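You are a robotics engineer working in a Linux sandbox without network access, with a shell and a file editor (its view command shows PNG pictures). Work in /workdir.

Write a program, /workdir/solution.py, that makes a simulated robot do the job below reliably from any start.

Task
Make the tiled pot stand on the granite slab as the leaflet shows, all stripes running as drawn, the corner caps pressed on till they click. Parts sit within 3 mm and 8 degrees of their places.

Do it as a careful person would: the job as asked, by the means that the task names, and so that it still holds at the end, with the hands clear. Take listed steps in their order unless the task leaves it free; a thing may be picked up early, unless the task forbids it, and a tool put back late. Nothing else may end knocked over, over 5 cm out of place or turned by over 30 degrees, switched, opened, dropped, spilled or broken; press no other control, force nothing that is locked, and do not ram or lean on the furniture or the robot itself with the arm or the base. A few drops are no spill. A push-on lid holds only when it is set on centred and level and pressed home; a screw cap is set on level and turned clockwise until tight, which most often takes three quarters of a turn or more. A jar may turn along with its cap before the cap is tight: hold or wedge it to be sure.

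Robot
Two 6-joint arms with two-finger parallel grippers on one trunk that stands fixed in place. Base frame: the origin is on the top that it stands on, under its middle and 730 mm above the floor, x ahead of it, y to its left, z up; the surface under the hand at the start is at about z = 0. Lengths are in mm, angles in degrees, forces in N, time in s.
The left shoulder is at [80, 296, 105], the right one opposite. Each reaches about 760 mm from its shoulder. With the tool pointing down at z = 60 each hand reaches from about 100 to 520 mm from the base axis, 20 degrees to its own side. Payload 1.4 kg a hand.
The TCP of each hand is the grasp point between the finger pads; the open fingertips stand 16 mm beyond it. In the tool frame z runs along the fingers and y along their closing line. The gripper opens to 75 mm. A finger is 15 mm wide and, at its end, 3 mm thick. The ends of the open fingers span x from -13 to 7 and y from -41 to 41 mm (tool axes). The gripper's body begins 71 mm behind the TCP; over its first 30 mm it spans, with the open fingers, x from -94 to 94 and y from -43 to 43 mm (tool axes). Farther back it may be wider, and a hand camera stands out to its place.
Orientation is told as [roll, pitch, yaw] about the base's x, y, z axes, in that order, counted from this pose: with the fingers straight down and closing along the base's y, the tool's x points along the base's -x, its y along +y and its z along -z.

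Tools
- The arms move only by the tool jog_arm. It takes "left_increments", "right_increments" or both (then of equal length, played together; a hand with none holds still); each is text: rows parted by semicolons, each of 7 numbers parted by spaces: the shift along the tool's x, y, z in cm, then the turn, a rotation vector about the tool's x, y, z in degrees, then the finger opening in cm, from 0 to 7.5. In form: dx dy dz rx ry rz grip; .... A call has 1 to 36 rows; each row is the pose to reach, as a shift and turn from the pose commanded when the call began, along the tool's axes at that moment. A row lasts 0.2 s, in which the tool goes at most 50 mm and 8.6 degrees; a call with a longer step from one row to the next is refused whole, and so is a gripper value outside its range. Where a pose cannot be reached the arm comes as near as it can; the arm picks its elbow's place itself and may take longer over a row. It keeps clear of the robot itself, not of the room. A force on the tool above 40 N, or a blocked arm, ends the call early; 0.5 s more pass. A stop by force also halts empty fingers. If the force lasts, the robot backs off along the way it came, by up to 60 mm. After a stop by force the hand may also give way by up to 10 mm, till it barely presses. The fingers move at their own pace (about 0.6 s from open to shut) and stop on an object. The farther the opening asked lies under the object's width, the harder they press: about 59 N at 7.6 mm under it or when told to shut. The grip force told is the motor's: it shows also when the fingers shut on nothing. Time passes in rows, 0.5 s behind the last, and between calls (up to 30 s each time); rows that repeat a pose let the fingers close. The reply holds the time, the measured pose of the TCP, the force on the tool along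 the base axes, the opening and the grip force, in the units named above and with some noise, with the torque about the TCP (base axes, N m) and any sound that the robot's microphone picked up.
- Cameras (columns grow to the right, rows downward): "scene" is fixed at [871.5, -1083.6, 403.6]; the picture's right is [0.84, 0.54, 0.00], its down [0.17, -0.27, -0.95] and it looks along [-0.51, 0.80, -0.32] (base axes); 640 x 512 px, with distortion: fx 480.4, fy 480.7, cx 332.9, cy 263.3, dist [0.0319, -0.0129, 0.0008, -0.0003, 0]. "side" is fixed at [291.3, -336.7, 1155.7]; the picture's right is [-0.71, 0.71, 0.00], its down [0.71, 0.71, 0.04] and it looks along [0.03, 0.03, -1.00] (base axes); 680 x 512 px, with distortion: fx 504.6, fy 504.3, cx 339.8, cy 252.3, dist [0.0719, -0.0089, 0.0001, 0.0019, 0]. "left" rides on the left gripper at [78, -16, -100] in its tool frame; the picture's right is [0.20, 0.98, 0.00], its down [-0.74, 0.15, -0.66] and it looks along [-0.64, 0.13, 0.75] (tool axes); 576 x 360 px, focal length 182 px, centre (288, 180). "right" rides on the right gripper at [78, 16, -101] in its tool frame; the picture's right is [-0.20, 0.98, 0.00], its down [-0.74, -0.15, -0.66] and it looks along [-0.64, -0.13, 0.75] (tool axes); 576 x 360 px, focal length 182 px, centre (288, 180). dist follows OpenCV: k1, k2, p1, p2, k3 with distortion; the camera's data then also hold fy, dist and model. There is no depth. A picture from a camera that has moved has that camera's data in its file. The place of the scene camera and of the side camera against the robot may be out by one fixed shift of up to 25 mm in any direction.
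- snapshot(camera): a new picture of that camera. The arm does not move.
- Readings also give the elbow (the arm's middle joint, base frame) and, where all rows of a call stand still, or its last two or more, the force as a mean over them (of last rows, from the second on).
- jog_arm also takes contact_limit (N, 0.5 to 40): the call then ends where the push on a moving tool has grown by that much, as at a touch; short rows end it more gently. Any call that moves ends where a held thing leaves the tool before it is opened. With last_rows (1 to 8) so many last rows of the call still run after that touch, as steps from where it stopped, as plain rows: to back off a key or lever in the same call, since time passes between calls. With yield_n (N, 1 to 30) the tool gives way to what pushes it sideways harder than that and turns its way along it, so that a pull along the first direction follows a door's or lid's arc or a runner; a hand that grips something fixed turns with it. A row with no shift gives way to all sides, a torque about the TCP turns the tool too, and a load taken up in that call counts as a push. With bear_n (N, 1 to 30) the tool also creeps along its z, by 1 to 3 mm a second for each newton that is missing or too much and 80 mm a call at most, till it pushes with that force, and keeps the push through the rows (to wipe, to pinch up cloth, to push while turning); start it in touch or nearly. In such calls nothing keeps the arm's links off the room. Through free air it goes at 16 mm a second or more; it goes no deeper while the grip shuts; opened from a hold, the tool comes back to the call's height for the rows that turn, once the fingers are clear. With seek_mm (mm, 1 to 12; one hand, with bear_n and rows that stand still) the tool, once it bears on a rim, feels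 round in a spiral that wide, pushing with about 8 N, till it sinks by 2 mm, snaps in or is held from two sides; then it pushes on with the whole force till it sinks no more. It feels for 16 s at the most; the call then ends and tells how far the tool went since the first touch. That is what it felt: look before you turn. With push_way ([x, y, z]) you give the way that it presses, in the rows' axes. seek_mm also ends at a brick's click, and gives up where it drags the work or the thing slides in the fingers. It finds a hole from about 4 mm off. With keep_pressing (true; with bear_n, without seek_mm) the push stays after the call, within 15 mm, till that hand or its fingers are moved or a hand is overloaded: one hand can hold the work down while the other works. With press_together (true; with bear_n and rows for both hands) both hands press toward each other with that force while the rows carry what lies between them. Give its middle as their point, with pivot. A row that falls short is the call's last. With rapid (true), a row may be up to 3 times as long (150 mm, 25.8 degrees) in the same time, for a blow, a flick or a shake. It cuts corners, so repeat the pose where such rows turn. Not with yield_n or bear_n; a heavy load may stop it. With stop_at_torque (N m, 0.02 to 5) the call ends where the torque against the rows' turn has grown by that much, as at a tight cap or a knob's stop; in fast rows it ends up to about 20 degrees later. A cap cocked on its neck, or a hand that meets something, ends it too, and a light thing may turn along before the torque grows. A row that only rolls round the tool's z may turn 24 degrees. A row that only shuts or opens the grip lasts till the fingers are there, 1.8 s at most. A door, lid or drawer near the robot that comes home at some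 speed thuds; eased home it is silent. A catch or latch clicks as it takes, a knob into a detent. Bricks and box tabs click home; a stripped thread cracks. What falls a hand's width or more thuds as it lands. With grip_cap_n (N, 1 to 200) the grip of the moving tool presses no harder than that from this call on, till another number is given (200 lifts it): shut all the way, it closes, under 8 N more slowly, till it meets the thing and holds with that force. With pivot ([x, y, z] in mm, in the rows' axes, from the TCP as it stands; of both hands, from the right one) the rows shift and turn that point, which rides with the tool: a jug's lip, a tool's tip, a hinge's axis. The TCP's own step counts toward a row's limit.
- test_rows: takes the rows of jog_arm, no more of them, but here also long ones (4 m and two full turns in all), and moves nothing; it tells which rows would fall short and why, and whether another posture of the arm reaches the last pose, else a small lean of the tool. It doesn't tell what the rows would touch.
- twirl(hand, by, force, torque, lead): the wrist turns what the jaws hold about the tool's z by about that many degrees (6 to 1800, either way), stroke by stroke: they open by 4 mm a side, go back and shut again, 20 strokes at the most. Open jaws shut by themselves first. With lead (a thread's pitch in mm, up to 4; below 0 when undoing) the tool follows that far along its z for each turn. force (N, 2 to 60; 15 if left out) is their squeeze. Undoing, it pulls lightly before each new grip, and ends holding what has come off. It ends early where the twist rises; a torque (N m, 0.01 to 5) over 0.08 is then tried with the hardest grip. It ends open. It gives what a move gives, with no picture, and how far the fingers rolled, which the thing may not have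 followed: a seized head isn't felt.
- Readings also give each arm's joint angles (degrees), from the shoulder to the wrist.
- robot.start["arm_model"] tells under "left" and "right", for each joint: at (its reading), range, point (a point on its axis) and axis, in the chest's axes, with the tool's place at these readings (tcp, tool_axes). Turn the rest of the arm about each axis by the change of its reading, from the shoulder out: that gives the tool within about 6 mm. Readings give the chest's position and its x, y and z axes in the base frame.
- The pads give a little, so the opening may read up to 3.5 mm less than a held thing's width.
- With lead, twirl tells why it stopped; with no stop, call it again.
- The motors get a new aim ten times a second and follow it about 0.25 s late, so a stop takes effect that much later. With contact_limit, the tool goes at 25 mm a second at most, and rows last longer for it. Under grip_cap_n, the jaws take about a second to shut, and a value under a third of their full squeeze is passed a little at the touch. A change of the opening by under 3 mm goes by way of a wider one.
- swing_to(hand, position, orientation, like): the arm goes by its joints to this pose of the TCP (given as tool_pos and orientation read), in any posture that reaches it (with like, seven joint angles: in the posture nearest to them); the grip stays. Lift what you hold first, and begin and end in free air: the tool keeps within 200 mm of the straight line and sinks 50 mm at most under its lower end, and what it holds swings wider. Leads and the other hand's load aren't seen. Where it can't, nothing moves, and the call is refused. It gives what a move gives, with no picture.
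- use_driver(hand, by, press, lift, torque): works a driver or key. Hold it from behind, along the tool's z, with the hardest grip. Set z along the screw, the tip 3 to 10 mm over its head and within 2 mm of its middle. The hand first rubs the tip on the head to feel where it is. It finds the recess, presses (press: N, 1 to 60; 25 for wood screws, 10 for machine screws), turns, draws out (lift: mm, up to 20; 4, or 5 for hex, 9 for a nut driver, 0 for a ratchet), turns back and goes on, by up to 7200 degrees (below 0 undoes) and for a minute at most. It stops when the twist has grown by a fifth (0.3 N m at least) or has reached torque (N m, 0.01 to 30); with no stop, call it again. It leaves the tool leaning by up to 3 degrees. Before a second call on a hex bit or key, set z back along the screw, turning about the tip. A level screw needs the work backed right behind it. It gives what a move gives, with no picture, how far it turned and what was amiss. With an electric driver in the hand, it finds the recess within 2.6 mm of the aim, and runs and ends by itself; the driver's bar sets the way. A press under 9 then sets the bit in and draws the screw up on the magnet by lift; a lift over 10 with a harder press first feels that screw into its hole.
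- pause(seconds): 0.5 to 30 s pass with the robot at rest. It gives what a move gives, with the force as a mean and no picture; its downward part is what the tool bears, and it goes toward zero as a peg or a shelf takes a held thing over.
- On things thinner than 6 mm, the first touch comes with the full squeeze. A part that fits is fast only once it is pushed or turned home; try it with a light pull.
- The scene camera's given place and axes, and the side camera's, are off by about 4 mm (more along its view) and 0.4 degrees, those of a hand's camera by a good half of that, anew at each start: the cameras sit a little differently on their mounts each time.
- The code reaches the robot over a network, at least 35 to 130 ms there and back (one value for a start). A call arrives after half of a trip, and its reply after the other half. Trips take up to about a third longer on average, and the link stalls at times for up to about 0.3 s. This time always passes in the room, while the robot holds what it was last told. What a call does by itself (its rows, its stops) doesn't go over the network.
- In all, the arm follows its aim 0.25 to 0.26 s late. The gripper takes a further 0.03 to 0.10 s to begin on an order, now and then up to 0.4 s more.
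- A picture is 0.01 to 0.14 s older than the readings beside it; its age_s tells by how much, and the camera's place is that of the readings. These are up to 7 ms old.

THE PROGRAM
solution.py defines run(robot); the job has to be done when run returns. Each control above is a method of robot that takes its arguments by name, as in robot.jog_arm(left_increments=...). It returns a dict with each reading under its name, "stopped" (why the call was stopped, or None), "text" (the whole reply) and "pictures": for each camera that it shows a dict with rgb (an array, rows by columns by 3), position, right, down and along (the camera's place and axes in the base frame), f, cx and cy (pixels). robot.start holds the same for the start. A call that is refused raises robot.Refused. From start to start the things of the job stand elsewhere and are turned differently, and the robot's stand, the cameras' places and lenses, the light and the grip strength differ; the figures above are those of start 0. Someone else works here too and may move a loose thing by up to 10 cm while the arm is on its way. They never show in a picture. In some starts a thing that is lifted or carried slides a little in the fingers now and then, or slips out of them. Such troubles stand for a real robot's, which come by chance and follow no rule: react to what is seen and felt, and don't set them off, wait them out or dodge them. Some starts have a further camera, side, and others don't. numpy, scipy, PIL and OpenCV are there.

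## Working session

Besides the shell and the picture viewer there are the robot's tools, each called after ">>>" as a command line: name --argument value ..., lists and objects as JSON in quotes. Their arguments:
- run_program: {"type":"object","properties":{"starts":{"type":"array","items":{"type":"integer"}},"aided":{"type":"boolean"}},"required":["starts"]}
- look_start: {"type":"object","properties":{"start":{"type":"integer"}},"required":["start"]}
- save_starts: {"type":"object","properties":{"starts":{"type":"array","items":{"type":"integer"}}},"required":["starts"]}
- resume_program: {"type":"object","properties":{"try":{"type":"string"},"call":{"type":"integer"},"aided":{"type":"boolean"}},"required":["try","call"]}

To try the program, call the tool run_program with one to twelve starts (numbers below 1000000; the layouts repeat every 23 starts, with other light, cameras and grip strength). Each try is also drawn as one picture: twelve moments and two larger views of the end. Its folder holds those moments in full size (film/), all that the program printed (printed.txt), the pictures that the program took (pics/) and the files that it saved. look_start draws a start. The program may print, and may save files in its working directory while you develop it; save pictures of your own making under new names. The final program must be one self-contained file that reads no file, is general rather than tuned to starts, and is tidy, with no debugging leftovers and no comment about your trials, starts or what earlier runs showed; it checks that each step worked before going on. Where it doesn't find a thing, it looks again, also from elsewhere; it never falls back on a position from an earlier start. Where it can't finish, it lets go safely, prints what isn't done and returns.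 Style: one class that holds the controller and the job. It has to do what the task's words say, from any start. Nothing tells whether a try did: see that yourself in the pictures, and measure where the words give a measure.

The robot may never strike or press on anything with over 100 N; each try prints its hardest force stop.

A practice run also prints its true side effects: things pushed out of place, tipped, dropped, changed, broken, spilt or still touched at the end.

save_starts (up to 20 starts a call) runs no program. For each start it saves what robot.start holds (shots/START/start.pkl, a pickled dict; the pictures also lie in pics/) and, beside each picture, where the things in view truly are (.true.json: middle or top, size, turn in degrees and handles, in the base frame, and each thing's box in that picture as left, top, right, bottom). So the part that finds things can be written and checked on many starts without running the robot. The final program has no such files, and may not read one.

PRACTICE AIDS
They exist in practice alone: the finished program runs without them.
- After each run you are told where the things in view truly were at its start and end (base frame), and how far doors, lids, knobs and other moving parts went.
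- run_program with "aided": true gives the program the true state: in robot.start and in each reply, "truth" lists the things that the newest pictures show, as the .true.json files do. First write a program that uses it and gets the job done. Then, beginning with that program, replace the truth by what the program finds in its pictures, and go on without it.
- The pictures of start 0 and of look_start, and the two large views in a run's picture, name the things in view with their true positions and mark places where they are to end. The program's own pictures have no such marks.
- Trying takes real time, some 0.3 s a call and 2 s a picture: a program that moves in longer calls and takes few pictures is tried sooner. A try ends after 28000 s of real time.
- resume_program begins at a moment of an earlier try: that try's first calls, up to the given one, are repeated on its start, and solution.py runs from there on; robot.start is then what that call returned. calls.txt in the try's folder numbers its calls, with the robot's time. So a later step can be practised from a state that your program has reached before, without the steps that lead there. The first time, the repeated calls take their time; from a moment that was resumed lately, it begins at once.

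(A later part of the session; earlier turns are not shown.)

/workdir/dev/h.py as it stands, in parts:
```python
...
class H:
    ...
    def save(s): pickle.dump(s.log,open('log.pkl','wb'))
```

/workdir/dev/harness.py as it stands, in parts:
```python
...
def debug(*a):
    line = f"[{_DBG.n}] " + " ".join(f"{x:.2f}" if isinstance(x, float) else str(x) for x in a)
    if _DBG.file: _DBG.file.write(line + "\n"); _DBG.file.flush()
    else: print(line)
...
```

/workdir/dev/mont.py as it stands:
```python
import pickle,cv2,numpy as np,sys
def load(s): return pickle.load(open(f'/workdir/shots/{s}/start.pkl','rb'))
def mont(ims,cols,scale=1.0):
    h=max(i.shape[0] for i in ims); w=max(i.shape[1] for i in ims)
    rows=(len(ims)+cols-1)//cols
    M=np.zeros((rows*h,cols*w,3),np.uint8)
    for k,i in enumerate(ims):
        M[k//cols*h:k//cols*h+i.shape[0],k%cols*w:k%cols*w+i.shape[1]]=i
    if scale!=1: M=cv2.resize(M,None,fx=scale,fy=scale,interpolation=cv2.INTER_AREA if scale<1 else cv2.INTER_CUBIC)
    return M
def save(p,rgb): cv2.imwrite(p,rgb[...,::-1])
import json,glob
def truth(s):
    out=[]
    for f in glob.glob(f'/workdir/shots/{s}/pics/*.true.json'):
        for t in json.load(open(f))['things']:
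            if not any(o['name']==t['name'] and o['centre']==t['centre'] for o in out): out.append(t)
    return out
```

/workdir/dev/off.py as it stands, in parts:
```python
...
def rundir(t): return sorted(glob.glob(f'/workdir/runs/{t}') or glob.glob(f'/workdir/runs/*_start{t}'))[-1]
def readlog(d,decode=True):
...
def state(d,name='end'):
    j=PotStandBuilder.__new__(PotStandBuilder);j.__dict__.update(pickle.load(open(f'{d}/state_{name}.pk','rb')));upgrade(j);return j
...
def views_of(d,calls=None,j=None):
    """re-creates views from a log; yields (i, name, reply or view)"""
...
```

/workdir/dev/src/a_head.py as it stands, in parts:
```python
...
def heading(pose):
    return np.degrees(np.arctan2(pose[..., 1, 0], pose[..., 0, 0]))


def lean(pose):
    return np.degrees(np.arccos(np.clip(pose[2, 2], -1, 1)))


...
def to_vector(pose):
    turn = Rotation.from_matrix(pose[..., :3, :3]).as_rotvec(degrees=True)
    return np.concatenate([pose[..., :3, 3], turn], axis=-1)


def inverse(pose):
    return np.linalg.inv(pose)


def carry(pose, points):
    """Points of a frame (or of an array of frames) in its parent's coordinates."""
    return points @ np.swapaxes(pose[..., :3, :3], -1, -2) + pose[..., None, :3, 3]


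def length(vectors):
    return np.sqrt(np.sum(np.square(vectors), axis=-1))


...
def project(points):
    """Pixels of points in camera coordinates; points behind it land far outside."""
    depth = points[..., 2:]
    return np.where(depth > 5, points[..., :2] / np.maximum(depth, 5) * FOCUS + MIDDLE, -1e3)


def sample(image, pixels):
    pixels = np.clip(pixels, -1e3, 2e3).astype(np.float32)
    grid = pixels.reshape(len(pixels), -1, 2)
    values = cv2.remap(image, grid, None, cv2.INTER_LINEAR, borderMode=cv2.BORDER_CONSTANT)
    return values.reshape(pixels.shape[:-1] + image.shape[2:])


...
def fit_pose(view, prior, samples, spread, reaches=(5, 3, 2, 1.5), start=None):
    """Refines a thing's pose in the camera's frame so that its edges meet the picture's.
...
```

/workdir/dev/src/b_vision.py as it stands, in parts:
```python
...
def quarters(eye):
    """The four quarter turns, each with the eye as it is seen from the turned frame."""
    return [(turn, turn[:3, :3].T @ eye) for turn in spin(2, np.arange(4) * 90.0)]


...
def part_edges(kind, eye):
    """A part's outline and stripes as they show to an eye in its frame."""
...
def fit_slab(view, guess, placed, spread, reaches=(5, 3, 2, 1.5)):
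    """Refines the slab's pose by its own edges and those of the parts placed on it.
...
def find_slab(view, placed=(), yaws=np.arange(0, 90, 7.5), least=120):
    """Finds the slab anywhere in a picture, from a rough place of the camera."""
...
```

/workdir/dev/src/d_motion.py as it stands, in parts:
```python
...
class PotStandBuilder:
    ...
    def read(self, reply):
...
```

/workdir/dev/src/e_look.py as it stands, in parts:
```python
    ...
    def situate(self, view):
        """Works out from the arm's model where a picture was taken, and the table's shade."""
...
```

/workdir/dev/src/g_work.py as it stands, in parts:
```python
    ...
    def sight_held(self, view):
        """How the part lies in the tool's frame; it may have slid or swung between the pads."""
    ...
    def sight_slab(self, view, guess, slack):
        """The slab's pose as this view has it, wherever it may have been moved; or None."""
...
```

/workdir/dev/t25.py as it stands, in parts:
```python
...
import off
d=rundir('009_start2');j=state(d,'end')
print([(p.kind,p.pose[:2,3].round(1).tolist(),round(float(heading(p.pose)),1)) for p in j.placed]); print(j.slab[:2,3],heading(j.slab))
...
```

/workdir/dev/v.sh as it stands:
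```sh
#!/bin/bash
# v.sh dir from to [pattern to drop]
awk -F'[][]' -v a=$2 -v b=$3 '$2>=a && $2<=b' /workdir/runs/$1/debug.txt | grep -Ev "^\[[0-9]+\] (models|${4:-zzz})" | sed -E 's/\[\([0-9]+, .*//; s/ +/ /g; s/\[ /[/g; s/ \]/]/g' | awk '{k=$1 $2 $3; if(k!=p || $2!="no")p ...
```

View /workdir/dev/a.png

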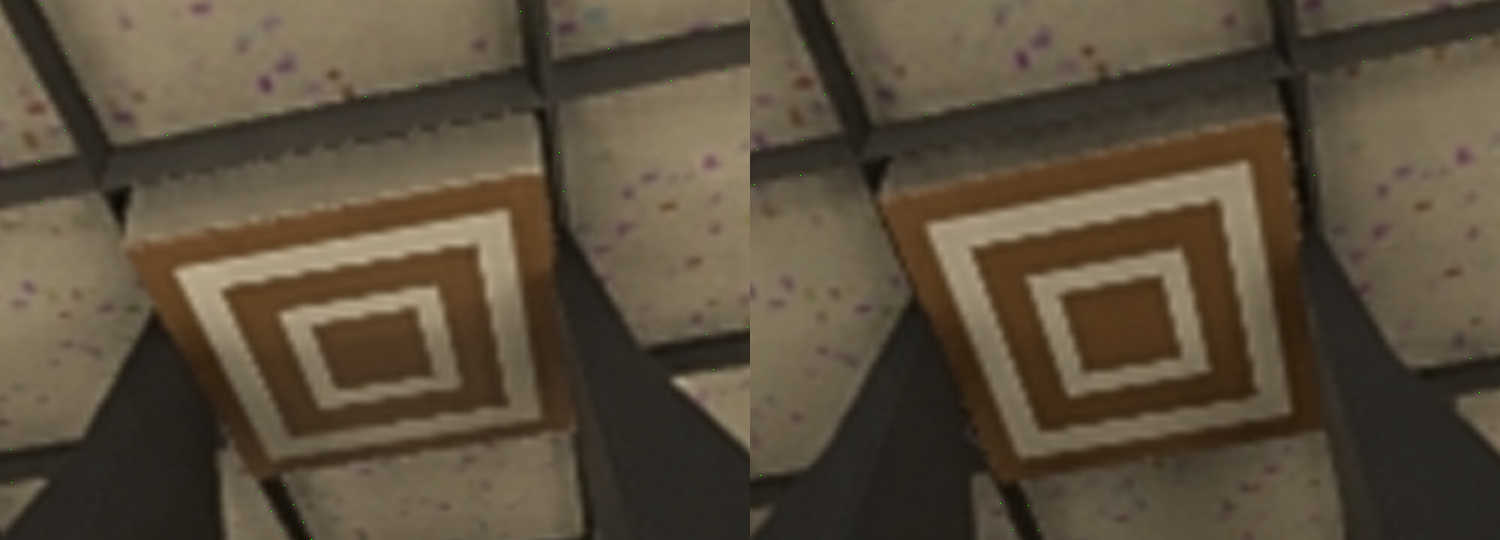

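```bash
cd /workdir/runs; ../dev/v.sh 009_start17 50 1300 'descend|slab \[|held|opened|closed|part |MISS [a-z]* [01] |pick miss|search|stopped|heard|choose strip' | sed -E 's/(MISS [a-z]* [0-9] \[[^ ]* [^ ]* [^ ]*) [^]]*\]/\1]/' | cut -c1-90 | awk '/MISS/{printf "%s %s %s %s %s %s| ", $1,$4,$5,$6,$7,$10; next}{print}' | head -120
```

```text
[54] leaflet 545.00 80.00 0.00 0.75 0.35
[54] choose cap right [176.88 -28.69] tilt 0.00 3.00
[70] 2 [-0.68 -0.47 1.67] 7.9]| [73] JUDGE cap [-0.85 0.42 0.63 -3.95 0.81 -0.] 0.93 1.00 True
[73] choose cap right [433.76 -100.51] tilt 12.00 4.27
[85] 2 [1.06 0.77 -0.61] 3.2]| [88] JUDGE cap [0.07 0.69 0.37 -0.75 -0.66 0.] 0.98 1.00 True
[88] choose cap right [546.37 -315.71] tilt 22.00 5.09
[102] 2 [-0.56 -0.14 5.43] 7.7]| [105] JUDGE cap [2.31 -2.97 -1.71 -3.28 -3.98 -0.] 0.68 1.00 False
[105] choose cap left [251.98 141.5] tilt 0.00 -95.88
[109] JUDGE cap [-1.03 -2.74 0.89 2.73 -1.93 -0.] 0.44 1.00 False
[113] JUDGE cap [-1.27 -2.91 0.84 2.62 -0.72 0.] 0.46 1.00 False
[117] JUDGE cap [-2.07 -4.8 5.39 -4.73 -2.24 -0.01] 0.60 1.00 False
[117] choose cap left [244.75 135.84] tilt 0.00 -96.92
[131] 2 [-1.4 -1.32 10.53] 8.]| [133] 3 [-1.51 -1.24 10.25] 8.]| [135] 4 [-1.45 -1.48 10.33] 8.]| [137] 5 [-1.59 -0.95 10.05] 7.3]| [139] 6 [-1.55 -1.52 10.01] 7.6]| [141] 7 [-1.54 -1.47 10.] 8.5]| [149] 2 [-0.76 -2.21 8.45] 11.5]| [151] 3 [-0.8 -2.41 8.24] 12.7]| [153] slab sought (array([2.15, 2.88, -1.63, 0.36, -0.25, 0.28]), np.int64(300), np.float6
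[153] 4 [-0.02 -1.6 9.04] 6.2]| [157] slab sought (array([-2.12, -2.53, 1. , -0.31, 0.24, -0.36]), np.int64(279), np.float
[157] 5 [-1.06 -2.04 7.1] 10.9]| [159] 6 [-0.84 -1.93 5.97] 11.2]| [161] 7 [-1.25 -1.52 5.76] 8.3]| [171] 2 [2.53 -0.82 15.85] 12.4]| [173] 3 [-4.62 -0.42 7.58] 6.8]| [175] 4 [-4.58 -0.52 7.72] 5.4]| [179] 5 [-4.45 -0.56 7.54] 6.1]| [181] 6 [1.62 -0.43 15.58] 8.]| [183] 7 [-5.33 -0.69 9.02] 7.1]| [184] spot [240. 300.]
[190] choose cap left [243.2 290.19] tilt 0.00 5.39
[204] 2 [-1.06 -0.08 1.18] 5.3]| [207] JUDGE cap [0.15 -0.37 0.41 5.14 3.96 0.] 0.98 1.00 True
[210] pressed [0.8 2.1 16.] [0.63 -1.26 1.58] [0.27 -1.38 -1.58] (0, 0, 0)
[211] choose cap left [486.2 -77.59] tilt 31.00 9.23
[225] 2 [-0.5 -0.6 5.66] 7.7]| [227] 3 [-0.12 -0.93 5.56] 8.7]| [229] 4 [2.94 -2.96 -0.97] 1.2]| [233] 5 [2.95 -2.86 -1.] 0.2]| [235] 6 [1.42 -2.23 3.64] 2.4]| [237] 7 [3.44 -3.2 -1.33] 7.9]| [247] 2 [0.26 -0.43 5.59] 8.4]| [249] slab sought None
[258] 2 [0.45 -0.43 5.45] 8.2]| [261] JUDGE cap [-1.48 0.9 2.67 -6.16 -8.92 -0.] 0.60 1.00 False
[261] choose cap left [433.93 140.63] tilt 12.00 -88.96
[275] 2 [-0.46 -0.46 1.39] 4.7]| [278] JUDGE cap [0.22 -0.86 0.05 -0.17 -0.96 -0.] 0.98 1.00 True
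[281] pressed [1.2 1.1 11.5] [0.31 -1.41 1.16] [1.31 -0.61 -1.16] (0, 0, 0)
[297] 2 [-0.74 1.45 7.86] 9.7]| [299] 3 [0.01 -0.28 1.38] 3.6]| [302] JUDGE strip [2.18 -0.49 3.26 0.21 -2.09 -0.36] 0.97 0.88 False
[316] 2 [0.49 0.58 0.56] 6.4]| [319] JUDGE strip [0.69 0.76 0.76 0.57 -0.18 0.07] 0.95 0.76 True
[331] 2 [-0.03 -1.1 4.49] 5.9]| [334] JUDGE strip [1.18 -1.24 2.13 -4.66 -1.42 -0.41] 0.88 0.83 False
[369] 2 [-0.02 -0.75 0.88] 5.4]| [372] JUDGE strip [-0.12 1.22 0.17 2.48 -0.29 -0.13] 0.76 0.65 True
[389] 2 [-0.43 0.3 1.22] 3.8]| [392] JUDGE strip [-2.36 0.46 3.85 -0.34 2.12 -0.49] 0.93 0.88 False
[408] 2 [-0.9 -0.78 7.43] 4.1]| [410] 3 [-0.7 -0.88 7.63] 3.3]| [412] 4 [1.54 -2.53 8.2] 4.7]| [416] 5 [-1.67 0.42 8.23] 5.9]| [418] 6 [-6.03 -0.93 9.7] 4.]| [420] 7 [-0.4 -2.94 10.92] 6.6]| [430] 2 [-0.62 1.02 1.] 3.7]| [433] JUDGE strip [-0.09 0.44 0.2 1.48 0.17 -0.07] 0.98 0.85 True
[447] 2 [0.04 -0.2 2.16] 0.]| [450] JUDGE strip [0.52 -0.03 0.14 0.54 -0.16 0.07] 0.97 0.84 True
[450] choose centre left [326.39 380.53] tilt 12.00 4.12
[463] 2 [-1.19 -0.16 0.77] 5.1]| [466] JUDGE centre [-1.5 -0.34 0.82 0.07 0.78 -0.05] 0.88 0.91 True
[466] choose grey left [179.03 113.42] tilt 0.00 2.78
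[478] 2 [-0.04 0.32 0.82] 4.8]| [481] JUDGE grey [-0.13 0.77 1.34 -0.63 -0.36 -0.17] 0.94 0.96 True
[481] choose grey left [151.93 206.12] tilt 0.00 3.01
[484] choose grey left [152.64 206.62] tilt 0.00 3.11
[486] follow short [35.15 3.89 1.3 -6.71 -1.23 -141.67]
[486] choose grey left [152.64 206.62] tilt 12.00 3.24
[488] follow short [11.87 4.42 2.52 -5.12 10.03 14.59]
[488] choose grey left [152.64 206.62] tilt 12.00 3.32
[489] refused swing_to it found no way there; nothing moved
[490] follow short [17.03 3.44 2.86 -8.99 -13.78 -160.04]
[490] choose grey left [431.24 479.73] tilt 0.00 3.50
[491] refused swing_to it found no way there; nothing moved
[496] choose grey left [434.82 481.81] tilt 0.00 3.54
[511] slab sought None
[511] 2 [-0.67 0.16 0.83] 4.9]| [514] JUDGE grey [-0.78 0.79 1.48 -0.65 -0.38 0.16] 0.99 0.97 True
[514] choose grey left [462.99 238.55] tilt 12.00 3.97
[528] 2 [-0.91 1.89 2.07] 4.5]| [531] JUDGE grey [-0.68 1.28 1.15 -0.37 -0.95 0.54] 0.96 0.97 True
[531] choose grey left [152.64 206.62] tilt 22.00 4.22
[534] choose grey left [152.33 206.19] tilt 22.00 5.12
[536] follow short [-13.27 -3.23 -7.01 0.88 -19.9 -123.13]
[536] choose grey left [152.33 206.19] tilt 31.00 5.33
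[538] follow short [15.02 -1.7 -7.21 2. 22.05 67.39]
[538] choose grey left [152.33 206.19] tilt 0.00 5.97
[540] follow short [-3.62 -6.77 -1.53 8.96 -5.7 -30.46]
[540] choose grey right [152.33 206.19] tilt 22.00 7.12
[545] choose grey left [150.18 204.68] tilt 12.00 8.28
[560] 2 [-0.11 -0.89 2.86] 5.3]| [562] 3 [-0.08 -0.36 2.68] 6.6]| [564] 4 [0.34 -0.32 3.03] 6.4]| [568] 5 [-2.79 0.15 7.49] 8.8]| [570] 6 [0.24 -0.15 3.12] 6.3]| [572] 7 [0.53 -0.28 2.8] 4.5]| [582] 2 [0.37 -0.38 3.37] 4.8]| [584] 3 [0.28 -0.34 3.25] 4.7]| [586] 4 [0.46 -0.45 2.93] 5.6]| [590] 5 [0.32 -0.21 3.33] 4.9]| [592] 6 [0.04 -0.17 3.02] 5.7]| [594] 7 [0.56 -0.28 2.98] 5.8]| [604] 2 [1.13 -0.9 3.93] 5.9]| [606] 3 [0.89 -0.42 3.58] 6.2]| [608] 4 [1.15 -0.1 3.65] 8.]| [612] 5 [0.76 -0.77 3.25] 6.8]| [614] 6 [0.89 -0.64 3.52] 7.]| [616] 7 [0.77 -0.33 3.23] 6.6]| [619] spot [240. 360.]
[625] choose grey left [241.66 362.6] tilt 12.00 7.94
[628] choose grey left [239.41 361.01] tilt 0.00 8.14
[642] 2 [-0.3 1.93 2.8] 4.6]| [644] 3 [0.13 2.08 2.8] 8.2]| [646] 4 [-0.1 2.02 2.73] 5.5]| [650] 5 [2.29 -2.35 6.58] 9.2]| [652] 6 [0.21 2.02 2.94] 6.7]| [654] 7 [-0.11 1.97 2.87] 4.8]| [664] 2 [-0.02 1.91 2.91] 6.4]| [666] 3 [-0.02 2.23 2.93] 9.6]| [668] 4 [-0.37 2.25 2.91] 5.7]| [672] 5 [0.5 -3.01 6.58] 9.5]| [674] 6 [0.02 2.88 3.32] 6.9]| [676] 7 [0.19 2.36 2.42] 4.1]| [679] JUDGE grey [0.12 3.28 4.1 1. 0.85 -0.89] 0.98 0.96 False
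[686] pressed [-1. 0.4 0.] [-1.33 -5.82 4.56] [5.95 -0.49 -4.56] [11. -0.16 0.]
[688] JUDGE grey [-1.3 0.23 3.43 -0.92 0.15 0.07] 0.96 0.97 False
[692] pressed [1.1 -2.6 1.4] [7.02 -3.24 2.36] [3. 7.12 -2.36] [1.68 12.89 0.]
[694] JUDGE grey [1.12 -0.27 1.04 1.79 0.74 0.09] 0.91 0.86 True
[694] choose cream left [236.33 214.24] tilt 0.00 2.59
[706] 2 [1.36 1.27 2.85] 6.4]| [708] 3 [1.46 1.19 2.87] 7.7]| [710] 4 [1.7 0.92 3.08] 5.9]| [714] 5 [1.97 0.9 3.21] 8.5]| [716] 6 [-1. -0.49 7.52] 9.6]| [718] 7 [-1.25 0.54 7.18] 10.3]| [726] 2 [1.95 -0.56 3.1] 6.4]| [728] 3 [-1.27 -0.26 7.88] 9.7]| [730] 4 [2.48 -0.35 3.5] 5.6]| [732] 5 [-0.64 0.17 7.15] 9.2]| [734] 6 [-0.85 0.71 7.45] 10.3]| [736] 7 [2.74 -0.31 3.96] 5.1]| [744] 2 [-0.91 0.21 7.36] 8.1]| [746] 3 [-0.46 0.08 7.64] 10.4]| [748] 4 [-0.94 -0.78 7.82] 9.7]| [750] 5 [-0.43 -0.24 7.3] 8.8]| [752] 6 [-1.04 0.18 7.5] 8.7]| [754] 7 [-0.56 -0.12 7.28] 8.2]| [755] spot [240. 360.]
[761] choose cream left [428.62 392.57] tilt 12.00 -96.11
[775] 2 [0.7 0.19 7.51] 8.2]| [777] 3 [0.49 2.24 3.29] 6.9]| [779] 4 [-0.09 2.4 2.47] 7.5]| [782] JUDGE cream [-0.07 2.06 2.22 -1.48 0.18 -0.64] 1.00 0.93 False
[787] pressed [-1.6 1. -0.1] [-2.94 -5.2 4.7] [5.96 -0.32 -4.7] [10.99 -0.38 0.]
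[789] JUDGE cream [-2.39 0.68 4.53 -0.34 1.16 -0.18] 1.00 0.95 False
[793] pressed [0. -3.6 2.4] [5.65 -1.81 -1.8] [4.29 4.09 1.8] [3.58 12.5 0.]
[795] JUDGE cream [-1.68 0.69 -0.57 4.12 -2.72 -0.82] 0.92 0.88 False
[799] pressed [-2.5 0.8 -0.1] [8.46 5.25 7.68] [10.93 3.03 -5.42] [14.69 3.03 0.]
[801] JUDGE cream [3.09 -0.26 3.88 0.09 0.26 0.32] 1.00 0.94 False
[805] pressed [-1.7 2.2 1.4] [-5.49 7.3 3.84] [-1.52 -9.01 -3.84] [-1.85 -16.9 0.]
[806] choose cream left [394.53 4.11] tilt 12.00 -91.78
[814] choose cream left [239.44 358.11] tilt 0.00 4.07
[829] 2 [-0.2 -0.6 1.39] 5.1]| [832] JUDGE cream [-0.1 -1.08 1.82 0.79 -0.43 0.08] 1.00 0.93 True
[832] choose cream left [145.55 410.67] tilt 0.00 4.47
[846] 2 [-1.65 0.6 2.34] 6.7]| [849] JUDGE cream [-1.02 0.66 1.51 0.03 -0.31 0.11] 1.00 0.93 True
[849] choose cream left [381.26 229.12] tilt 12.00 4.82
[863] 2 [0.22 0.76 6.85] 10.1]| [865] 3 [3.07 0.2 2.97] 7.7]| [867] 4 [3.05 0.3 2.96] 5.8]| [871] 5 [0.25 -0.69 7.33] 9.5]| [873] 6 [-0.36 1.08 7.61] 10.3]| [875] 7 [-1.17 0.04 7.84] 8.7]| [883] 2 [-0.54 -0.24 8.66] 9.3]| [885] 3 [2.75 -0.02 3.63] 7.2]| [887] 4 [2.95 -0.09 4.05] 5.9]| [891] 5 [-1.07 0.37 8.41] 9.5]| [893] 6 [-0.42 1.12 8.61] 9.3]| [895] 7 [2.86 0.41 3.81] 7.3]| [903] 2 [1.12 -0.62 16.74] 9.5]| [905] 3 [2.63 -0.46 17.21] 9.5]| [907] 4 [2.89 -0.58 17.18] 10.1]| [909] 5 [3.22 -0.59 17.15] 10.6]| [911] 6 [3.29 -0.43 17.21] 9.]| [913] 7 [1.77 -0.46 16.55] 9.6]| [914] spot [240. 240.]
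[920] choose cream left [238.15 242.52] tilt 12.00 6.49
[934] 2 [-0.25 -1.45 12.89] 10.5]| [936] 3 [0.41 2.95 14.67] 10.8]| [938] 4 [0.3 -1.68 12.84] 10.6]| [940] 5 [-0.52 1.74 14.3] 10.6]| [942] 6 [1.11 -0.47 13.29] 10.1]| [944] 7 [-0.62 1. 13.56] 11.5]| [952] 2 [-0.76 1.78 3.06] 6.7]| [954] 3 [-1.19 1.68 2.67] 7.4]| [956] 4 [-0.84 1.7 2.79] 6.4]| [960] 5 [-0.78 1.76 2.91] 8.1]| [962] 6 [-0.24 -2.12 8.09] 11.5]| [964] 7 [-1.33 1.64 2.98] 6.4]| [972] 2 [-0.12 0.29 13.48] 11.2]| [974] 3 [-0.42 -1.22 13.06] 10.6]| [976] 4 [-0.42 1.19 13.89] 9.9]| [978] 5 [0.22 -1.52 12.96] 11.3]| [980] 6 [0.14 0.99 13.86] 11.3]| [982] 7 [0.67 -1.05 13.18] 11.]| [983] spot [240. 360.]
[989] choose cream left [238.34 359.21] tilt 0.00 9.04
[1001] 2 [-0.99 1.26 3.73] 5.6]| [1003] 3 [-0.99 1.08 3.46] 6.3]| [1005] 4 [-0.84 1.29 3.21] 5.3]| [1009] 5 [-1.03 2.28 4.04] 7.6]| [1011] 6 [-0.97 1.31 3.72] 5.7]| [1013] 7 [-1.11 0.92 3.29] 5.4]| [1023] 2 [-0.95 1.03 3.63] 6.]| [1025] 3 [-0.96 1.09 3.77] 4.9]| [1027] 4 [-0.84 1.15 3.88] 5.3]| [1031] 5 [-1.08 2.43 4.53] 8.]| [1033] 6 [-1.3 1.25 3.56] 6.2]| [1035] 7 [-1.2 1.21 3.39] 6.5]| [1045] 2 [-1.22 1.37 3.93] 5.1]| [1047] 3 [-1.16 1.47 3.92] 6.2]| [1049] 4 [-1.06 1.41 4.17] 6.3]| [1053] 5 [-1.32 3.13 5.16] 8.5]| [1055] 6 [-0.95 1.07 3.68] 6.1]| [1057] 7 [-0.93 1.27 3.76] 5.3]| [1060] spot [240. 360.]
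[1066] choose cream left [239.37 360.47] tilt 12.00 9.53
[1080] 2 [-0.37 -0.27 14.11] 11.]| [1082] 3 [0.15 0.56 14.05] 14.5]| [1084] 4 [0.7 -1.11 14.28] 12.3]| [1086] 5 [0.2 -1.23 14.16] 12.2]| [1088] 6 [0.03 -0.03 14.38] 11.7]| [1090] 7 [1.19 -0.31 14.32] 12.3]| [1098] 2 [1.07 -0.03 14.17] 11.5]| [1100] 3 [0.5 -0.36 14.34] 11.5]| [1102] 4 [-0.21 -0.23 14.] 12.1]| [1104] 5 [1.18 -0.07 14.16] 10.9]| [1106] 6 [0.01 -2.08 14.03] 12.3]| [1108] 7 [1.17 1.56 14.05] 14.3]| [1116] 2 [0.61 -1.52 14.16] 12.]| [1118] 3 [1.31 0.9 14.13] 11.8]| [1120] 4 [-0.45 -0.15 13.87] 11.3]| [1122] 5 [-1. 0.1 14.02] 11.4]| [1124] 6 [-0.42 -0.4 13.84] 11.4]| [1126] 7 [0.09 -0.01 13.94] 10.5]| [1127] spot [240. 360.]
[1133] choose cream left [240.23 361.18] tilt 0.00 13.56
[1148] 2 [-0.94 1.39 3.85] 8.1]| [1150] 3 [-0.83 1.13 3.53] 8.8]| [1152] 4 [-0.82 1.1 3.79] 5.5]| [1156] 5 [-0.84 2.03 3.97] 7.9]| [1158] 6 [-0.7 1.21 3.35] 7.6]| [1160] 7 [-0.84 1.18 3.74] 4.3]| [1170] 2 [-0.82 0.95 3.76] 7.6]| [1172] 3 [-0.95 1.23 3.61] 7.2]| [1174] 4 [-1.09 1.61 3.07] 4.4]| [1178] 5 [1.87 1.97 9.74] 6.6]| [1180] 6 [-0.91 0.92 3.57] 7.3]| [1182] 7 [-0.79 0.9 3.34] 6.2]| [1192] 2 [-0.9 1.19 3.74] 5.9]| [1194] 3 [-0.87 0.89 3.55] 9.1]| [1196] 4 [-0.81 1.12 4.02] 5.3]| [1200] 5 [-1.02 2.22 4.45] 8.3]| [1202] 6 [-0.88 0.9 3.53] 6.9]| [1204] 7 [-0.95 1.08 4.21] 6.2]| [1207] spot [240. 360.]
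[1213] Traceback (most recent call last):
[1214] cpu 176.94
```

```bash
cd /workdir/dev; python3 - <<'E'
from off import *
for t in truth(2)[:3]: print(t)
L=readlog(rundir('009_start2'),False)
for i in (311,319,333): print(L[i][1]); print(L[i][2]['text'][:900].replace('\n',' | ')); print()
E
```

```text
{'name': 'granite slab', 'centre': [330.0, -50.0, 12.0], 'size': [204.0, 204.0, 24.0], 'yaw': -90.0, 'tilt': 0, 'foot_top_z': [0.0, 24.0], 'box': [314, 139, 437, 256]}
{'name': 'brown centre tile', 'centre': [481.0, -42.0, 6.0], 'size': [48.0, 48.0, 11.0], 'yaw': -148.0, 'tilt': 0, 'foot_top_z': [0.0, 11.0], 'box': [399, 136, 420, 157]}
{'name': 'grey striped tile', 'centre': [288.0, 199.0, 6.0], 'size': [48.0, 48.0, 11.0], 'yaw': 100.0, 'tilt': 0, 'foot_top_z': [0.0, 11.0], 'box': [266, 139, 294, 165]}
{'right_increments': '-0.2214 0.0636 -1.3337 -0.8268 -0.2257 -0.3091 4.0000;-0.2214 0.0636 -1.3337 -0.8268 -0.2257 -0.3091 4.0000;-0.2214 0.0636 -1.3337 -0.8268 -0.2257 -0.3091 4.0000', 'bear_n': 6, 'seek_mm': 3, 'push_way': [0.20176079532477378, 0.0004959182345000351, 0.9794347020271539]}
clock: 687.0 | left_tool_pos: [153.4, 461.9, 162.0] | left_orientation: [0.1, -1.4, 60.1] | left_ft_force: [0.1, -0.5, -0.7] | left_mean force: [0.07, 0.02, 0.01] | left_moment: [0.04, 0.0, 0.0] | left_gripper_width: 38.1 | left_grasp_force: 0.1 | left_joint angles: [-60.0, -9.6, 0.0, 104.7, 83.5, 90.1, 0.1] | left_elbow: [47.5, 279.9, 364.0] | right_tool_pos: [322.9, -38.9, 42.9] | right_orientation: [2.3, -15.2, 0.6] | right_ft_force: [-2.8, -2.2, 5.7] | right_mean force: [-0.92, -0.42, 6.09] | right_moment: [-0.15, 0.07, 0.0] | right_gripper_width: 47.1 | right_grasp_force: 51.0 | right_joint angles: [44.1, 19.1, 0.0, 100.3, 48.0, 98.7, 42.3] | right_elbow: [136.0, -224.6, 354.4] |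 right joints allow a turn about the tool's z of: [70.0, -170.0] | the right tool went since the first touch: [0.2, 0.1, 0.0] | chest position: [-0.2, 0.0, 104.9] | chest axes: [[1.0, 0.0, 0.0001], [0.0, 1.0, 0.0], [-0.0001, 0.0, 1.0]]

{'right_increments': '-0.2561 0.1051 -1.2037 -0.7412 0.3865 -0.3085 4.0000;-0.2561 0.1051 -1.2037 -0.7412 0.3865 -0.3085 4.0000;-0.2561 0.1051 -1.2037 -0.7412 0.3865 -0.3085 4.0000', 'bear_n': 6, 'seek_mm': 3, 'push_way': [0.19833143281875917, 0.0010649555020237236, 0.9801344339557908]}
clock: 714.5 | left_tool_pos: [153.4, 461.7, 162.0] | left_orientation: [0.1, -1.4, 60.1] | left_ft_force: [0.2, 0.1, -0.1] | left_mean force: [0.04, 0.01, 0.04] | left_moment: [0.05, 0.0, 0.02] | left_gripper_width: 38.1 | left_grasp_force: 0.2 | left_joint angles: [-60.0, -9.6, 0.0, 104.7, 83.6, 90.1, 0.1] | left_elbow: [47.5, 279.9, 364.0] | right_tool_pos: [323.6, -38.9, 42.3] | right_orientation: [3.9, -15.1, 0.3] | right_ft_force: [-1.6, 2.0, 7.4] | right_mean force: [-0.38, -0.81, 6.21] | right_moment: [-0.11, -0.01, -0.12] | right_gripper_width: 47.1 | right_grasp_force: 51.5 | right_joint angles: [43.5, 18.3, 0.0, 101.5, 46.4, 97.3, 41.8] | right_elbow: [134.2, -228.9, 357.7] | right joints allow a turn about the tool's z of: [70.0, -170.0] | the right tool went since the first touch: [0.0, 0.1, -0.6] | chest position: [-0.2, 0.0, 104.9] | chest axes: [[1.0, 0.0, 0.0001], [0.0, 1.0, 0.0], [-0.0001, 0.0, 1.0]]

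{'right_increments': '-0.2665 0.0715 -1.1476 -0.6279 0.2438 -0.1397 4.0000;-0.2665 0.0715 -1.1476 -0.6279 0.2438 -0.1397 4.0000;-0.2665 0.0715 -1.1476 -0.6279 0.2438 -0.1397 4.0000', 'bear_n': 6, 'seek_mm': 3, 'push_way': [0.19853180877551616, 0.0004866973137915107, 0.9800943240474591]}
clock: 752.2 | left_tool_pos: [153.4, 461.6, 162.0] | left_orientation: [0.0, -1.3, 60.1] | left_ft_force: [-0.6, -0.4, 0.0] | left_mean force: [0.06, 0.06, -0.02] | left_moment: [0.02, -0.01, 0.03] | left_gripper_width: 38.1 | left_grasp_force: 0.1 | left_joint angles: [-60.0, -9.6, 0.0, 104.7, 83.6, 90.0, 0.1] | left_elbow: [47.5, 279.9, 364.0] | right_tool_pos: [323.4, -38.8, 42.4] | right_orientation: [4.1, -15.5, 0.4] | right_ft_force: [-1.3, 1.1, 7.1] | right_mean force: [0.05, -0.39, 6.14] | right_moment: [-0.15, -0.01, -0.09] | right_gripper_width: 47.1 | right_grasp_force: 51.4 | right_joint angles: [43.6, 17.8, 0.0, 102.2, 45.8, 97.5, 41.7] | right_elbow: [132.9, -229.8, 357.9] | right joints allow a turn about the tool's z of: [70.0, -170.0] | the right tool went since the first touch: [0.0, 0.2, -0.6] | chest position: [-0.2, 0.0, 104.9] | chest axes: [[1.0, 0.0, 0.0001], [0.0, 1.0, 0.0], [-0.0001, 0.0, 1.0]]
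```

```bash
cd /workdir/dev; cat > t26.py <<'E'
from off import *
import off; off.debug=lambda *a:0
for run,calls in (('009_start2',range(56,122)),('009_start17',range(60,105)),('009_start4',range(58,142)),('009_start6',range(60,73))):
    d=rundir(run);j=state(d,'end');rows=[]
    txt=open(d+'/debug.txt').read()
    calls=[int(m) for m in re.findall(r'\[(\d+)\] slab \[',txt) if int(m) in calls]
    for j,i,v in views_of(d,calls,j):
        v.held=None
        f=find_slab(v)
        if f is None: continue
        P=f.pose;eye=inverse(P)[:3,3]
        for turn,e in quarters(eye)[:2]:
            for rib in (-1.5,-.5,.5,1.5):
                for cell in (-1,0,1):
                    y0=rib*52;ys=np.arange(-14,14.01,.1);xs=cell*52+np.linspace(-15,15,21)
                    pts=np.stack(np.broadcast_arrays(xs[:,None],y0+ys[None],16.),-1)
                    px=project(carry(P@turn,pts))
                    if (sample(v.clear,px)<.99).any(): continue
                    g=np.median(sample(v.image,px).mean(-1),0)
                    t=(y0-e[1])/(e[2]-16)
                    if abs(t)>1.5: continue
                    s=cv2.GaussianBlur(g[None],(0,0),2)[0];dg=np.gradient(s);k=np.argmin(s[60:220])+60
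                    a=np.argmin(dg[:k]);b=k+np.argmax(dg[k:])
                    sc=length(px[10,150]-px[10,130])/2
                    if sc>.8: rows.append((abs(t),(b-a)*.1,sc))
    R=np.array(rows);A=np.c_[np.ones(len(R)),R[:,0],1/R[:,2]]
    w=np.ones(len(R))
    for _ in range(10):
        c=np.linalg.lstsq(A*w[:,None],R[:,1]*w,rcond=None)[0];r=R[:,1]-A@c;w=1/np.sqrt(1+(r/.3)**2)
    print(run,len(R),'w,h,swell',c,np.median(abs(r)))
    for lo in np.arange(0,1.3,.15):
        m=(R[:,0]>lo)&(R[:,0]<lo+.15)
        if m.sum()>2: print('  t %.2f n %d width %.2f sc %.2f'%(R[m,0].mean(),m.sum(),np.median(R[m,1]),R[m,2].mean()),end=';')
    print()
E
python3 t26.py
```

```text
009_start2 54 w,h,swell [ 2.63  5.36 -0.59] 0.11118240762145515
  t 0.27 n 9 width 3.80 sc 1.69;  t 0.36 n 7 width 4.00 sc 1.57;  t 0.68 n 17 width 5.70 sc 1.01;  t 0.82 n 8 width 6.35 sc 1.06;  t 0.93 n 3 width 7.00 sc 1.18;  t 1.16 n 5 width 8.40 sc 0.94;  t 1.28 n 3 width 8.80 sc 0.94;
009_start17 87 w,h,swell [ 2.66  5.12 -0.53] 0.25294591920641096
  t 0.01 n 12 width 2.80 sc 1.39;  t 0.24 n 12 width 3.70 sc 1.93;  t 0.40 n 24 width 4.00 sc 1.41;  t 0.49 n 5 width 4.30 sc 1.42;  t 0.65 n 9 width 5.50 sc 1.11;  t 0.82 n 12 width 6.30 sc 1.04;  t 0.97 n 3 width 7.30 sc 1.07;  t 1.16 n 4 width 8.30 sc 0.96;  t 1.25 n 3 width 8.70 sc 0.94;
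009_start4 22 w,h,swell [ 3.17  3.88 -0.77] 0.14747791923291853
  t 0.05 n 4 width 3.10 sc 1.54;  t 0.37 n 3 width 3.70 sc 1.55;  t 0.53 n 7 width 4.30 sc 1.25;  t 0.68 n 5 width 5.30 sc 1.49;
009_start6 40 w,h,swell [ 2.5   4.61 -0.02] 0.28624607789217427
  t 0.14 n 9 width 3.40 sc 1.09;  t 0.51 n 14 width 4.50 sc 1.31;  t 0.61 n 3 width 5.00 sc 1.32;  t 0.84 n 10 width 6.60 sc 1.39;  t 0.96 n 4 width 7.25 sc 1.24;
```

```bash
cd /workdir/dev; cat > t27.py <<'E'
from off import *
import off; off.debug=lambda *a:0
for run in ('009_start2','009_start17'):
    d=rundir(run);txt=open(d+'/debug.txt').read()
    S=sorted(int(re.findall(r'_(\d+)\.pk',f)[0]) for f in glob.glob(d+'/state_*.pk') if 'end' not in f)
    calls=[int(m) for m in re.findall(r'\[(\d+)\] MISS (?:centre|grey|cream) [23] ',txt)]
    last=None
    for j0,i,v in views_of(d,calls,state(d,'end')):
        s=max(x for x in S if x<i);j=state(d,s);arm=j.active
        if run=='009_start2': j.placed=[p for p in j.placed if p.kind!='strip' or (j.slab@p.pose)[0,3]>380 or (j.slab@p.pose)[1,3]<-100]
        v.held=arm.held;v.arm=arm
        pose=j.sight_held(v);sl=j.sight_slab(v,j.slab,6)
        if sl is None: continue
        T=inverse(sl)@v.tool;tile=T@pose;c=np.round(tile[:2,3]/52)*52
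        tips=carry(T,np.array([(x,0,16.) for x in(-6,4.5)]))
        cam=(inverse(sl)@v.camera)[:2,3]-tile[:2,3]
        print(run[4:],i,arm.held.kind,c,'off',(tile[:2,3]-c).round(1),'z %.1f'%(tile[2,3]-16),'tip %.1f'%(tips[:,2].min()-16),'tilt %.0f'%(180-lean(T)),'cam',(cam/length(cam)).round(1),'close',T[:2,1].round(0))
E
python3 t27.py | sed 's/  */ /g' | awk 'NR<=200{k=$3 $4 $5 $11; print}' | cut -c6-110 | awk 'NR%1==0' | head -75
```

```text
2 308 centre [-0. 0.] off [-0.5 0.7] z 4.1 tip 6.0 tilt 11 cam [-1. 0.2] close [-0. 1.]
2 310 centre [-0. 0.] off [-0.1 0.2] z 4.4 tip 6.3 tilt 12 cam [-1. 0.2] close [-0. 1.]
2 330 centre [0. 0.] off [0.5 1. ] z 4.1 tip 6.1 tilt 11 cam [-1. 0.2] close [-0. 1.]
2 332 centre [-0. 0.] off [-0.1 0.6] z 4.1 tip 6.1 tilt 11 cam [-1. 0.2] close [-0. 1.]
2 352 centre [-0. 0.] off [-0.6 0.9] z 4.1 tip 6.1 tilt 11 cam [-1. 0.2] close [-0. 1.]
2 354 centre [-0. 0.] off [-0.6 1.1] z 4.0 tip 6.1 tilt 12 cam [-1. 0.2] close [-0. 1.]
2 385 centre [0. 0.] off [0.1 0.2] z 1.2 tip 7.0 tilt 0 cam [-1. 0.2] close [0. 1.]
2 401 grey [-0. 52.] off [-1.8 0.8] z 1.8 tip 6.5 tilt 12 cam [-0.1 1. ] close [1. 0.]
2 431 grey [ -0. -52.] off [-0.5 1.3] z 2.8 tip 8.1 tilt 12 cam [-0.1 1. ] close [1. 0.]
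17 463 centre [-0. -0.] off [-1.2 -0.2] z 0.8 tip 5.3 tilt 12 cam [-1. -0.2] close [-0. 1.]
17 478 grey [-52. -0.] off [-0.3 -0. ] z 0.8 tip 6.3 tilt 0 cam [-1. -0.2] close [0. 1.]
17 511 grey [-0. 52.] off [-0.7 0.2] z 0.8 tip 7.5 tilt 0 cam [-0.2 1. ] close [ 1. -0.]
17 528 grey [ -0. -52.] off [-0.9 1.9] z 2.1 tip 6.0 tilt 11 cam [-0.2 1. ] close [1. 0.]
17 560 grey [52. -0.] off [-0.8 -0. ] z 3.0 tip 8.2 tilt 12 cam [ 0.3 -1. ] close [-1. -0.]
17 562 grey [52. 0.] off [-0.3 0. ] z 2.8 tip 8.0 tilt 12 cam [ 0.3 -1. ] close [-1. 0.]
17 582 grey [52. -0.] off [-0.4 -0.4] z 3.4 tip 8.2 tilt 14 cam [ 0.3 -1. ] close [-1. 0.]
17 584 grey [52. -0.] off [-0.3 -0.3] z 3.2 tip 8.1 tilt 14 cam [ 0.3 -1. ] close [-1. 0.]
17 604 grey [52. -0.] off [-0.9 -1.1] z 4.0 tip 8.4 tilt 14 cam [ 0.3 -1. ] close [-1. -0.]
17 606 grey [52. -0.] off [-0.4 -0.9] z 3.6 tip 8.1 tilt 14 cam [ 0.3 -1. ] close [-1. 0.]
17 642 grey [52. -0.] off [-2. -0.2] z 3.0 tip 7.9 tilt 0 cam [-1. -0.2] close [-0. 1.]
17 644 grey [52. 0.] off [-2.1 0.2] z 2.9 tip 7.6 tilt 0 cam [-1. -0.2] close [-0. 1.]
17 664 grey [52. -0.] off [-1.9 -0.1] z 2.9 tip 7.5 tilt 1 cam [-1. -0.2] close [0. 1.]
17 666 grey [52. -0.] off [-2.2 -0. ] z 2.9 tip 7.3 tilt 1 cam [-1. -0.2] close [0. 1.]
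17 706 cream [-52. 52.] off [-1.3 1.4] z 2.9 tip 8.7 tilt 0 cam [-0.2 1. ] close [1. 0.]
17 708 cream [-52. 52.] off [-1.2 1.5] z 2.8 tip 8.7 tilt 0 cam [-0.2 1. ] close [1. 0.]
17 726 cream [-52. -52.] off [-2. 0.6] z 3.1 tip 7.5 tilt 4 cam [-1. -0.2] close [0. 1.]
17 728 cream [-52. -52.] off [1.3 0.3] z 7.9 tip 12.4 tilt 3 cam [-1. -0.2] close [0. 1.]
17 744 cream [52. 52.] off [ 0.9 -0.2] z 7.4 tip 11.2 tilt 4 cam [-1. -0.2] close [0. 1.]
17 746 cream [52. 52.] off [ 0.5 -0.1] z 7.7 tip 11.2 tilt 5 cam [-1. -0.2] close [0. 1.]
17 775 cream [ 52. -52.] off [-0.2 0.7] z 7.5 tip 13.3 tilt 12 cam [-1. -0.2] close [-0. 1.]
17 777 cream [ 52. -52.] off [-2.3 0.5] z 3.3 tip 8.7 tilt 11 cam [-1. -0.2] close [0. 1.]
17 829 cream [-52. 52.] off [-0.6 0.2] z 1.4 tip 7.4 tilt 1 cam [-1. -0.2] close [-0. 1.]
17 846 cream [-52. -52.] off [-1.7 0.6] z 2.3 tip 8.0 tilt 0 cam [-1. -0.2] close [0. 1.]
17 863 cream [52. 52.] off [-0.2 -0.8] z 6.8 tip 11.6 tilt 12 cam [-1. -0.2] close [0. 1.]
17 865 cream [52. 52.] off [-3. -0.2] z 2.9 tip 8.0 tilt 7 cam [-1. -0.2] close [0. 1.]
17 883 cream [52. 52.] off [0.5 0.3] z 8.7 tip 13.1 tilt 2 cam [-1. -0.2] close [0. 1.]
17 885 cream [52. 52.] off [-2.8 0. ] z 3.7 tip 7.5 tilt 3 cam [-1. -0.2] close [0. 1.]
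17 903 cream [ 52. -52.] off [0.6 1.1] z 16.7 tip 20.7 tilt 2 cam [-0.2 1. ] close [ 1. -0.]
17 905 cream [ 52. -52.] off [0.5 2.6] z 17.2 tip 20.6 tilt 3 cam [-0.2 1. ] close [ 1. -0.]
17 934 cream [ 52. -52.] off [ 1.5 -0.2] z 12.8 tip 17.5 tilt 12 cam [-1. -0.1] close [0. 1.]
17 936 cream [ 52. -52.] off [-2.9 0.5] z 14.6 tip 17.9 tilt 12 cam [-1. -0.1] close [0. 1.]
17 952 cream [52. 52.] off [-0.7 1.8] z 3.1 tip 7.1 tilt 11 cam [-0.2 1. ] close [1. 0.]
17 954 cream [52. 52.] off [-1.1 1.7] z 2.6 tip 7.0 tilt 10 cam [-0.2 1. ] close [ 1. -0.]
17 972 cream [ 52. -52.] off [-0.3 -0.1] z 13.5 tip 17.7 tilt 11 cam [-1. -0.2] close [-0. 1.]
17 974 cream [ 52. -52.] off [ 1.2 -0.4] z 13.0 tip 17.7 tilt 11 cam [-1. -0.2] close [0. 1.]
17 1001 cream [52. 52.] off [-0.9 1.2] z 3.6 tip 10.2 tilt 1 cam [-0.2 1. ] close [1. 0.]
17 1003 cream [52. 52.] off [-1. 1.1] z 3.4 tip 10.1 tilt 1 cam [-0.2 1. ] close [1. 0.]
17 1023 cream [52. 52.] off [-0.9 1. ] z 3.6 tip 9.5 tilt 3 cam [-0.2 1. ] close [1. 0.]
17 1025 cream [52. 52.] off [-1. 1.1] z 3.7 tip 9.4 tilt 4 cam [-0.2 1. ] close [1. 0.]
17 1045 cream [52. 52.] off [-1.2 1.3] z 3.9 tip 9.4 tilt 5 cam [-0.2 1. ] close [1. 0.]
17 1047 cream [52. 52.] off [-1.1 1.4] z 3.8 tip 9.3 tilt 5 cam [-0.2 1. ] close [1. 0.]
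17 1080 cream [ 52. -52.] off [ 0.2 -0.4] z 14.1 tip 17.9 tilt 12 cam [-0.2 1. ] close [1. 0.]
17 1082 cream [ 52. -52.] off [-0.5 0.2] z 14.1 tip 17.9 tilt 12 cam [-0.2 1. ] close [1. 0.]
17 1098 cream [ 52. -52.] off [0. 1.1] z 14.1 tip 17.7 tilt 13 cam [-0.2 1. ] close [1. 0.]
17 1100 cream [ 52. -52.] off [0.4 0.5] z 14.3 tip 17.9 tilt 13 cam [-0.2 1. ] close [1. 0.]
17 1116 cream [ 52. -52.] off [1.5 0.6] z 14.2 tip 17.8 tilt 14 cam [-0.2 1. ] close [1. 0.]
17 1118 cream [ 52. -52.] off [-0.9 1.3] z 14.1 tip 17.6 tilt 13 cam [-0.2 1. ] close [1. 0.]
17 1148 cream [52. 52.] off [-0.9 1.4] z 3.7 tip 8.8 tilt 1 cam [-0.2 1. ] close [ 1. -0.]
17 1150 cream [52. 52.] off [-0.8 1.1] z 3.5 tip 8.7 tilt 0 cam [-0.2 1. ] close [1. 0.]
17 1170 cream [52. 52.] off [-0.8 0.9] z 3.7 tip 9.0 tilt 1 cam [-0.2 1. ] close [1. 0.]
17 1172 cream [52. 52.] off [-0.9 1.2] z 3.6 tip 8.9 tilt 1 cam [-0.2 1. ] close [ 1. -0.]
17 1192 cream [52. 52.] off [-0.9 1.2] z 3.7 tip 8.5 tilt 3 cam [-0.2 1. ] close [ 1. -0.]
17 1194 cream [52. 52.] off [-0.8 0.9] z 3.5 tip 8.3 tilt 3 cam [-0.2 1. ] close [1. 0.]
```

```bash
cd /workdir/dev; cat >> off.py <<'E'
def states(d): return sorted(int(re.findall(r'_(\d+)\.pk',f)[0]) for f in glob.glob(d+'/state_*.pk') if re.findall(r'_(\d+)\.pk',f))
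def at_calls(d,calls):
    """yields (job state before the step, call, view) for snapshot calls"""
    S=states(d)
    for j0,i,v in views_of(d,calls,state(d,'end')):
        j=state(d,max(x for x in S if x<i));arm=j.arms[v.arm.name=='right'];v.held=arm.held;v.arm=arm;j.situate(v)
        yield j,i,v
def overlay(v,fits,box=(188,70,388,230),s=4):
    im=cv2.resize(np.clip(v.image*1.3,0,255).astype(np.uint8),None,fx=s,fy=s,interpolation=cv2.INTER_CUBIC)
    for P,e,met in fits:
        for u,m in zip(project(carry(P,e[:,:3])),met): cv2.circle(im,tuple(np.round((u+.5)*s-.5).astype(int)),1,(0,255,0) if m else (255,0,0),-1)
    return im[box[1]*s:box[3]*s,box[0]*s:box[2]*s]
E
cat > t28.py <<'E'
from off import *
import off
d=rundir('009_start17');ims=[]
for j,i,v in at_calls(d,[726,1001]):
    print([(p.kind,p.pose[:2,3].round(1).tolist(),round(float(heading(p.pose)),1)) for p in j.placed][4:])
    pose=j.sight_held(v);f=fit_slab(v,j.slab,j.placed,(6,6,3,.4,.4,2),(7,3,2,1.5));print(to_vector(inverse(j.slab)@v.camera@f.pose),f.share,f.count)
    P=inverse(v.camera)@v.tool@pose;e=part_edges(v.held.kind,inverse(P)[:3,3]);t=fit_pose(v,P,e,(.01,)*6,(1.5,))
    print(to_vector(inverse(f.pose)@P))
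    ims.append(overlay(v,[(f.pose,f.edges,f.met),(P,t.edges,t.met)],(190,50,385,230)))
save('a.png',mont(ims,2))
E
python3 t28.py | grep -v heard
```

```text
[('strip', [-89.2, -0.7], -89.9), ('strip', [0.1, 88.8], 179.9), ('strip', [-0.1, -89.6], -0.1), ('strip', [90.0, -0.5], -89.9), ('centre', [-1.5, -0.3], -0.1), ('grey', [-52.8, -0.1], 89.8), ('grey', [-0.8, 52.8], 0.2), ('grey', [-0.7, -50.7], 0.5), ('grey', [52.3, 1.1], 90.1)]
[726] held [ 0.92 -0.37 -1.49 -0.17 -3.53 -0.05] 0.92 [ 0.91 -0.35 -1.16 -0.27 -4.63  0.04] 0.98 0.91
[-0.88 -1.06  1.33 -0.09  0.14 -0.11] 0.8569277108433735 569
[ -53.96  -51.44   19.13   -0.62    0.65 -179.98]
[('strip', [-89.2, -0.7], -89.9), ('strip', [0.1, 88.8], 179.9), ('strip', [-0.1, -89.6], -0.1), ('strip', [90.0, -0.5], -89.9), ('centre', [-1.5, -0.3], -0.1), ('grey', [-52.8, -0.1], 89.8), ('grey', [-0.8, 52.8], 0.2), ('grey', [-0.7, -50.7], 0.5), ('grey', [52.3, 1.1], 90.1), ('cream', [-53.1, 52.1], -89.9), ('cream', [-53.0, -51.3], 0.1)]
[1001] held [-0.39 -0.3  -0.09  0.   -0.46  0.03] 0.99 [-1.53  0.23  2.28  0.04 -2.49 -0.03] 0.78 0.87
[ 0.44  0.74 -0.34 -0.01  0.45 -0.22] 0.6962663975782039 690
[51.08 53.23 19.59  0.5   0.13 -0.  ]
```

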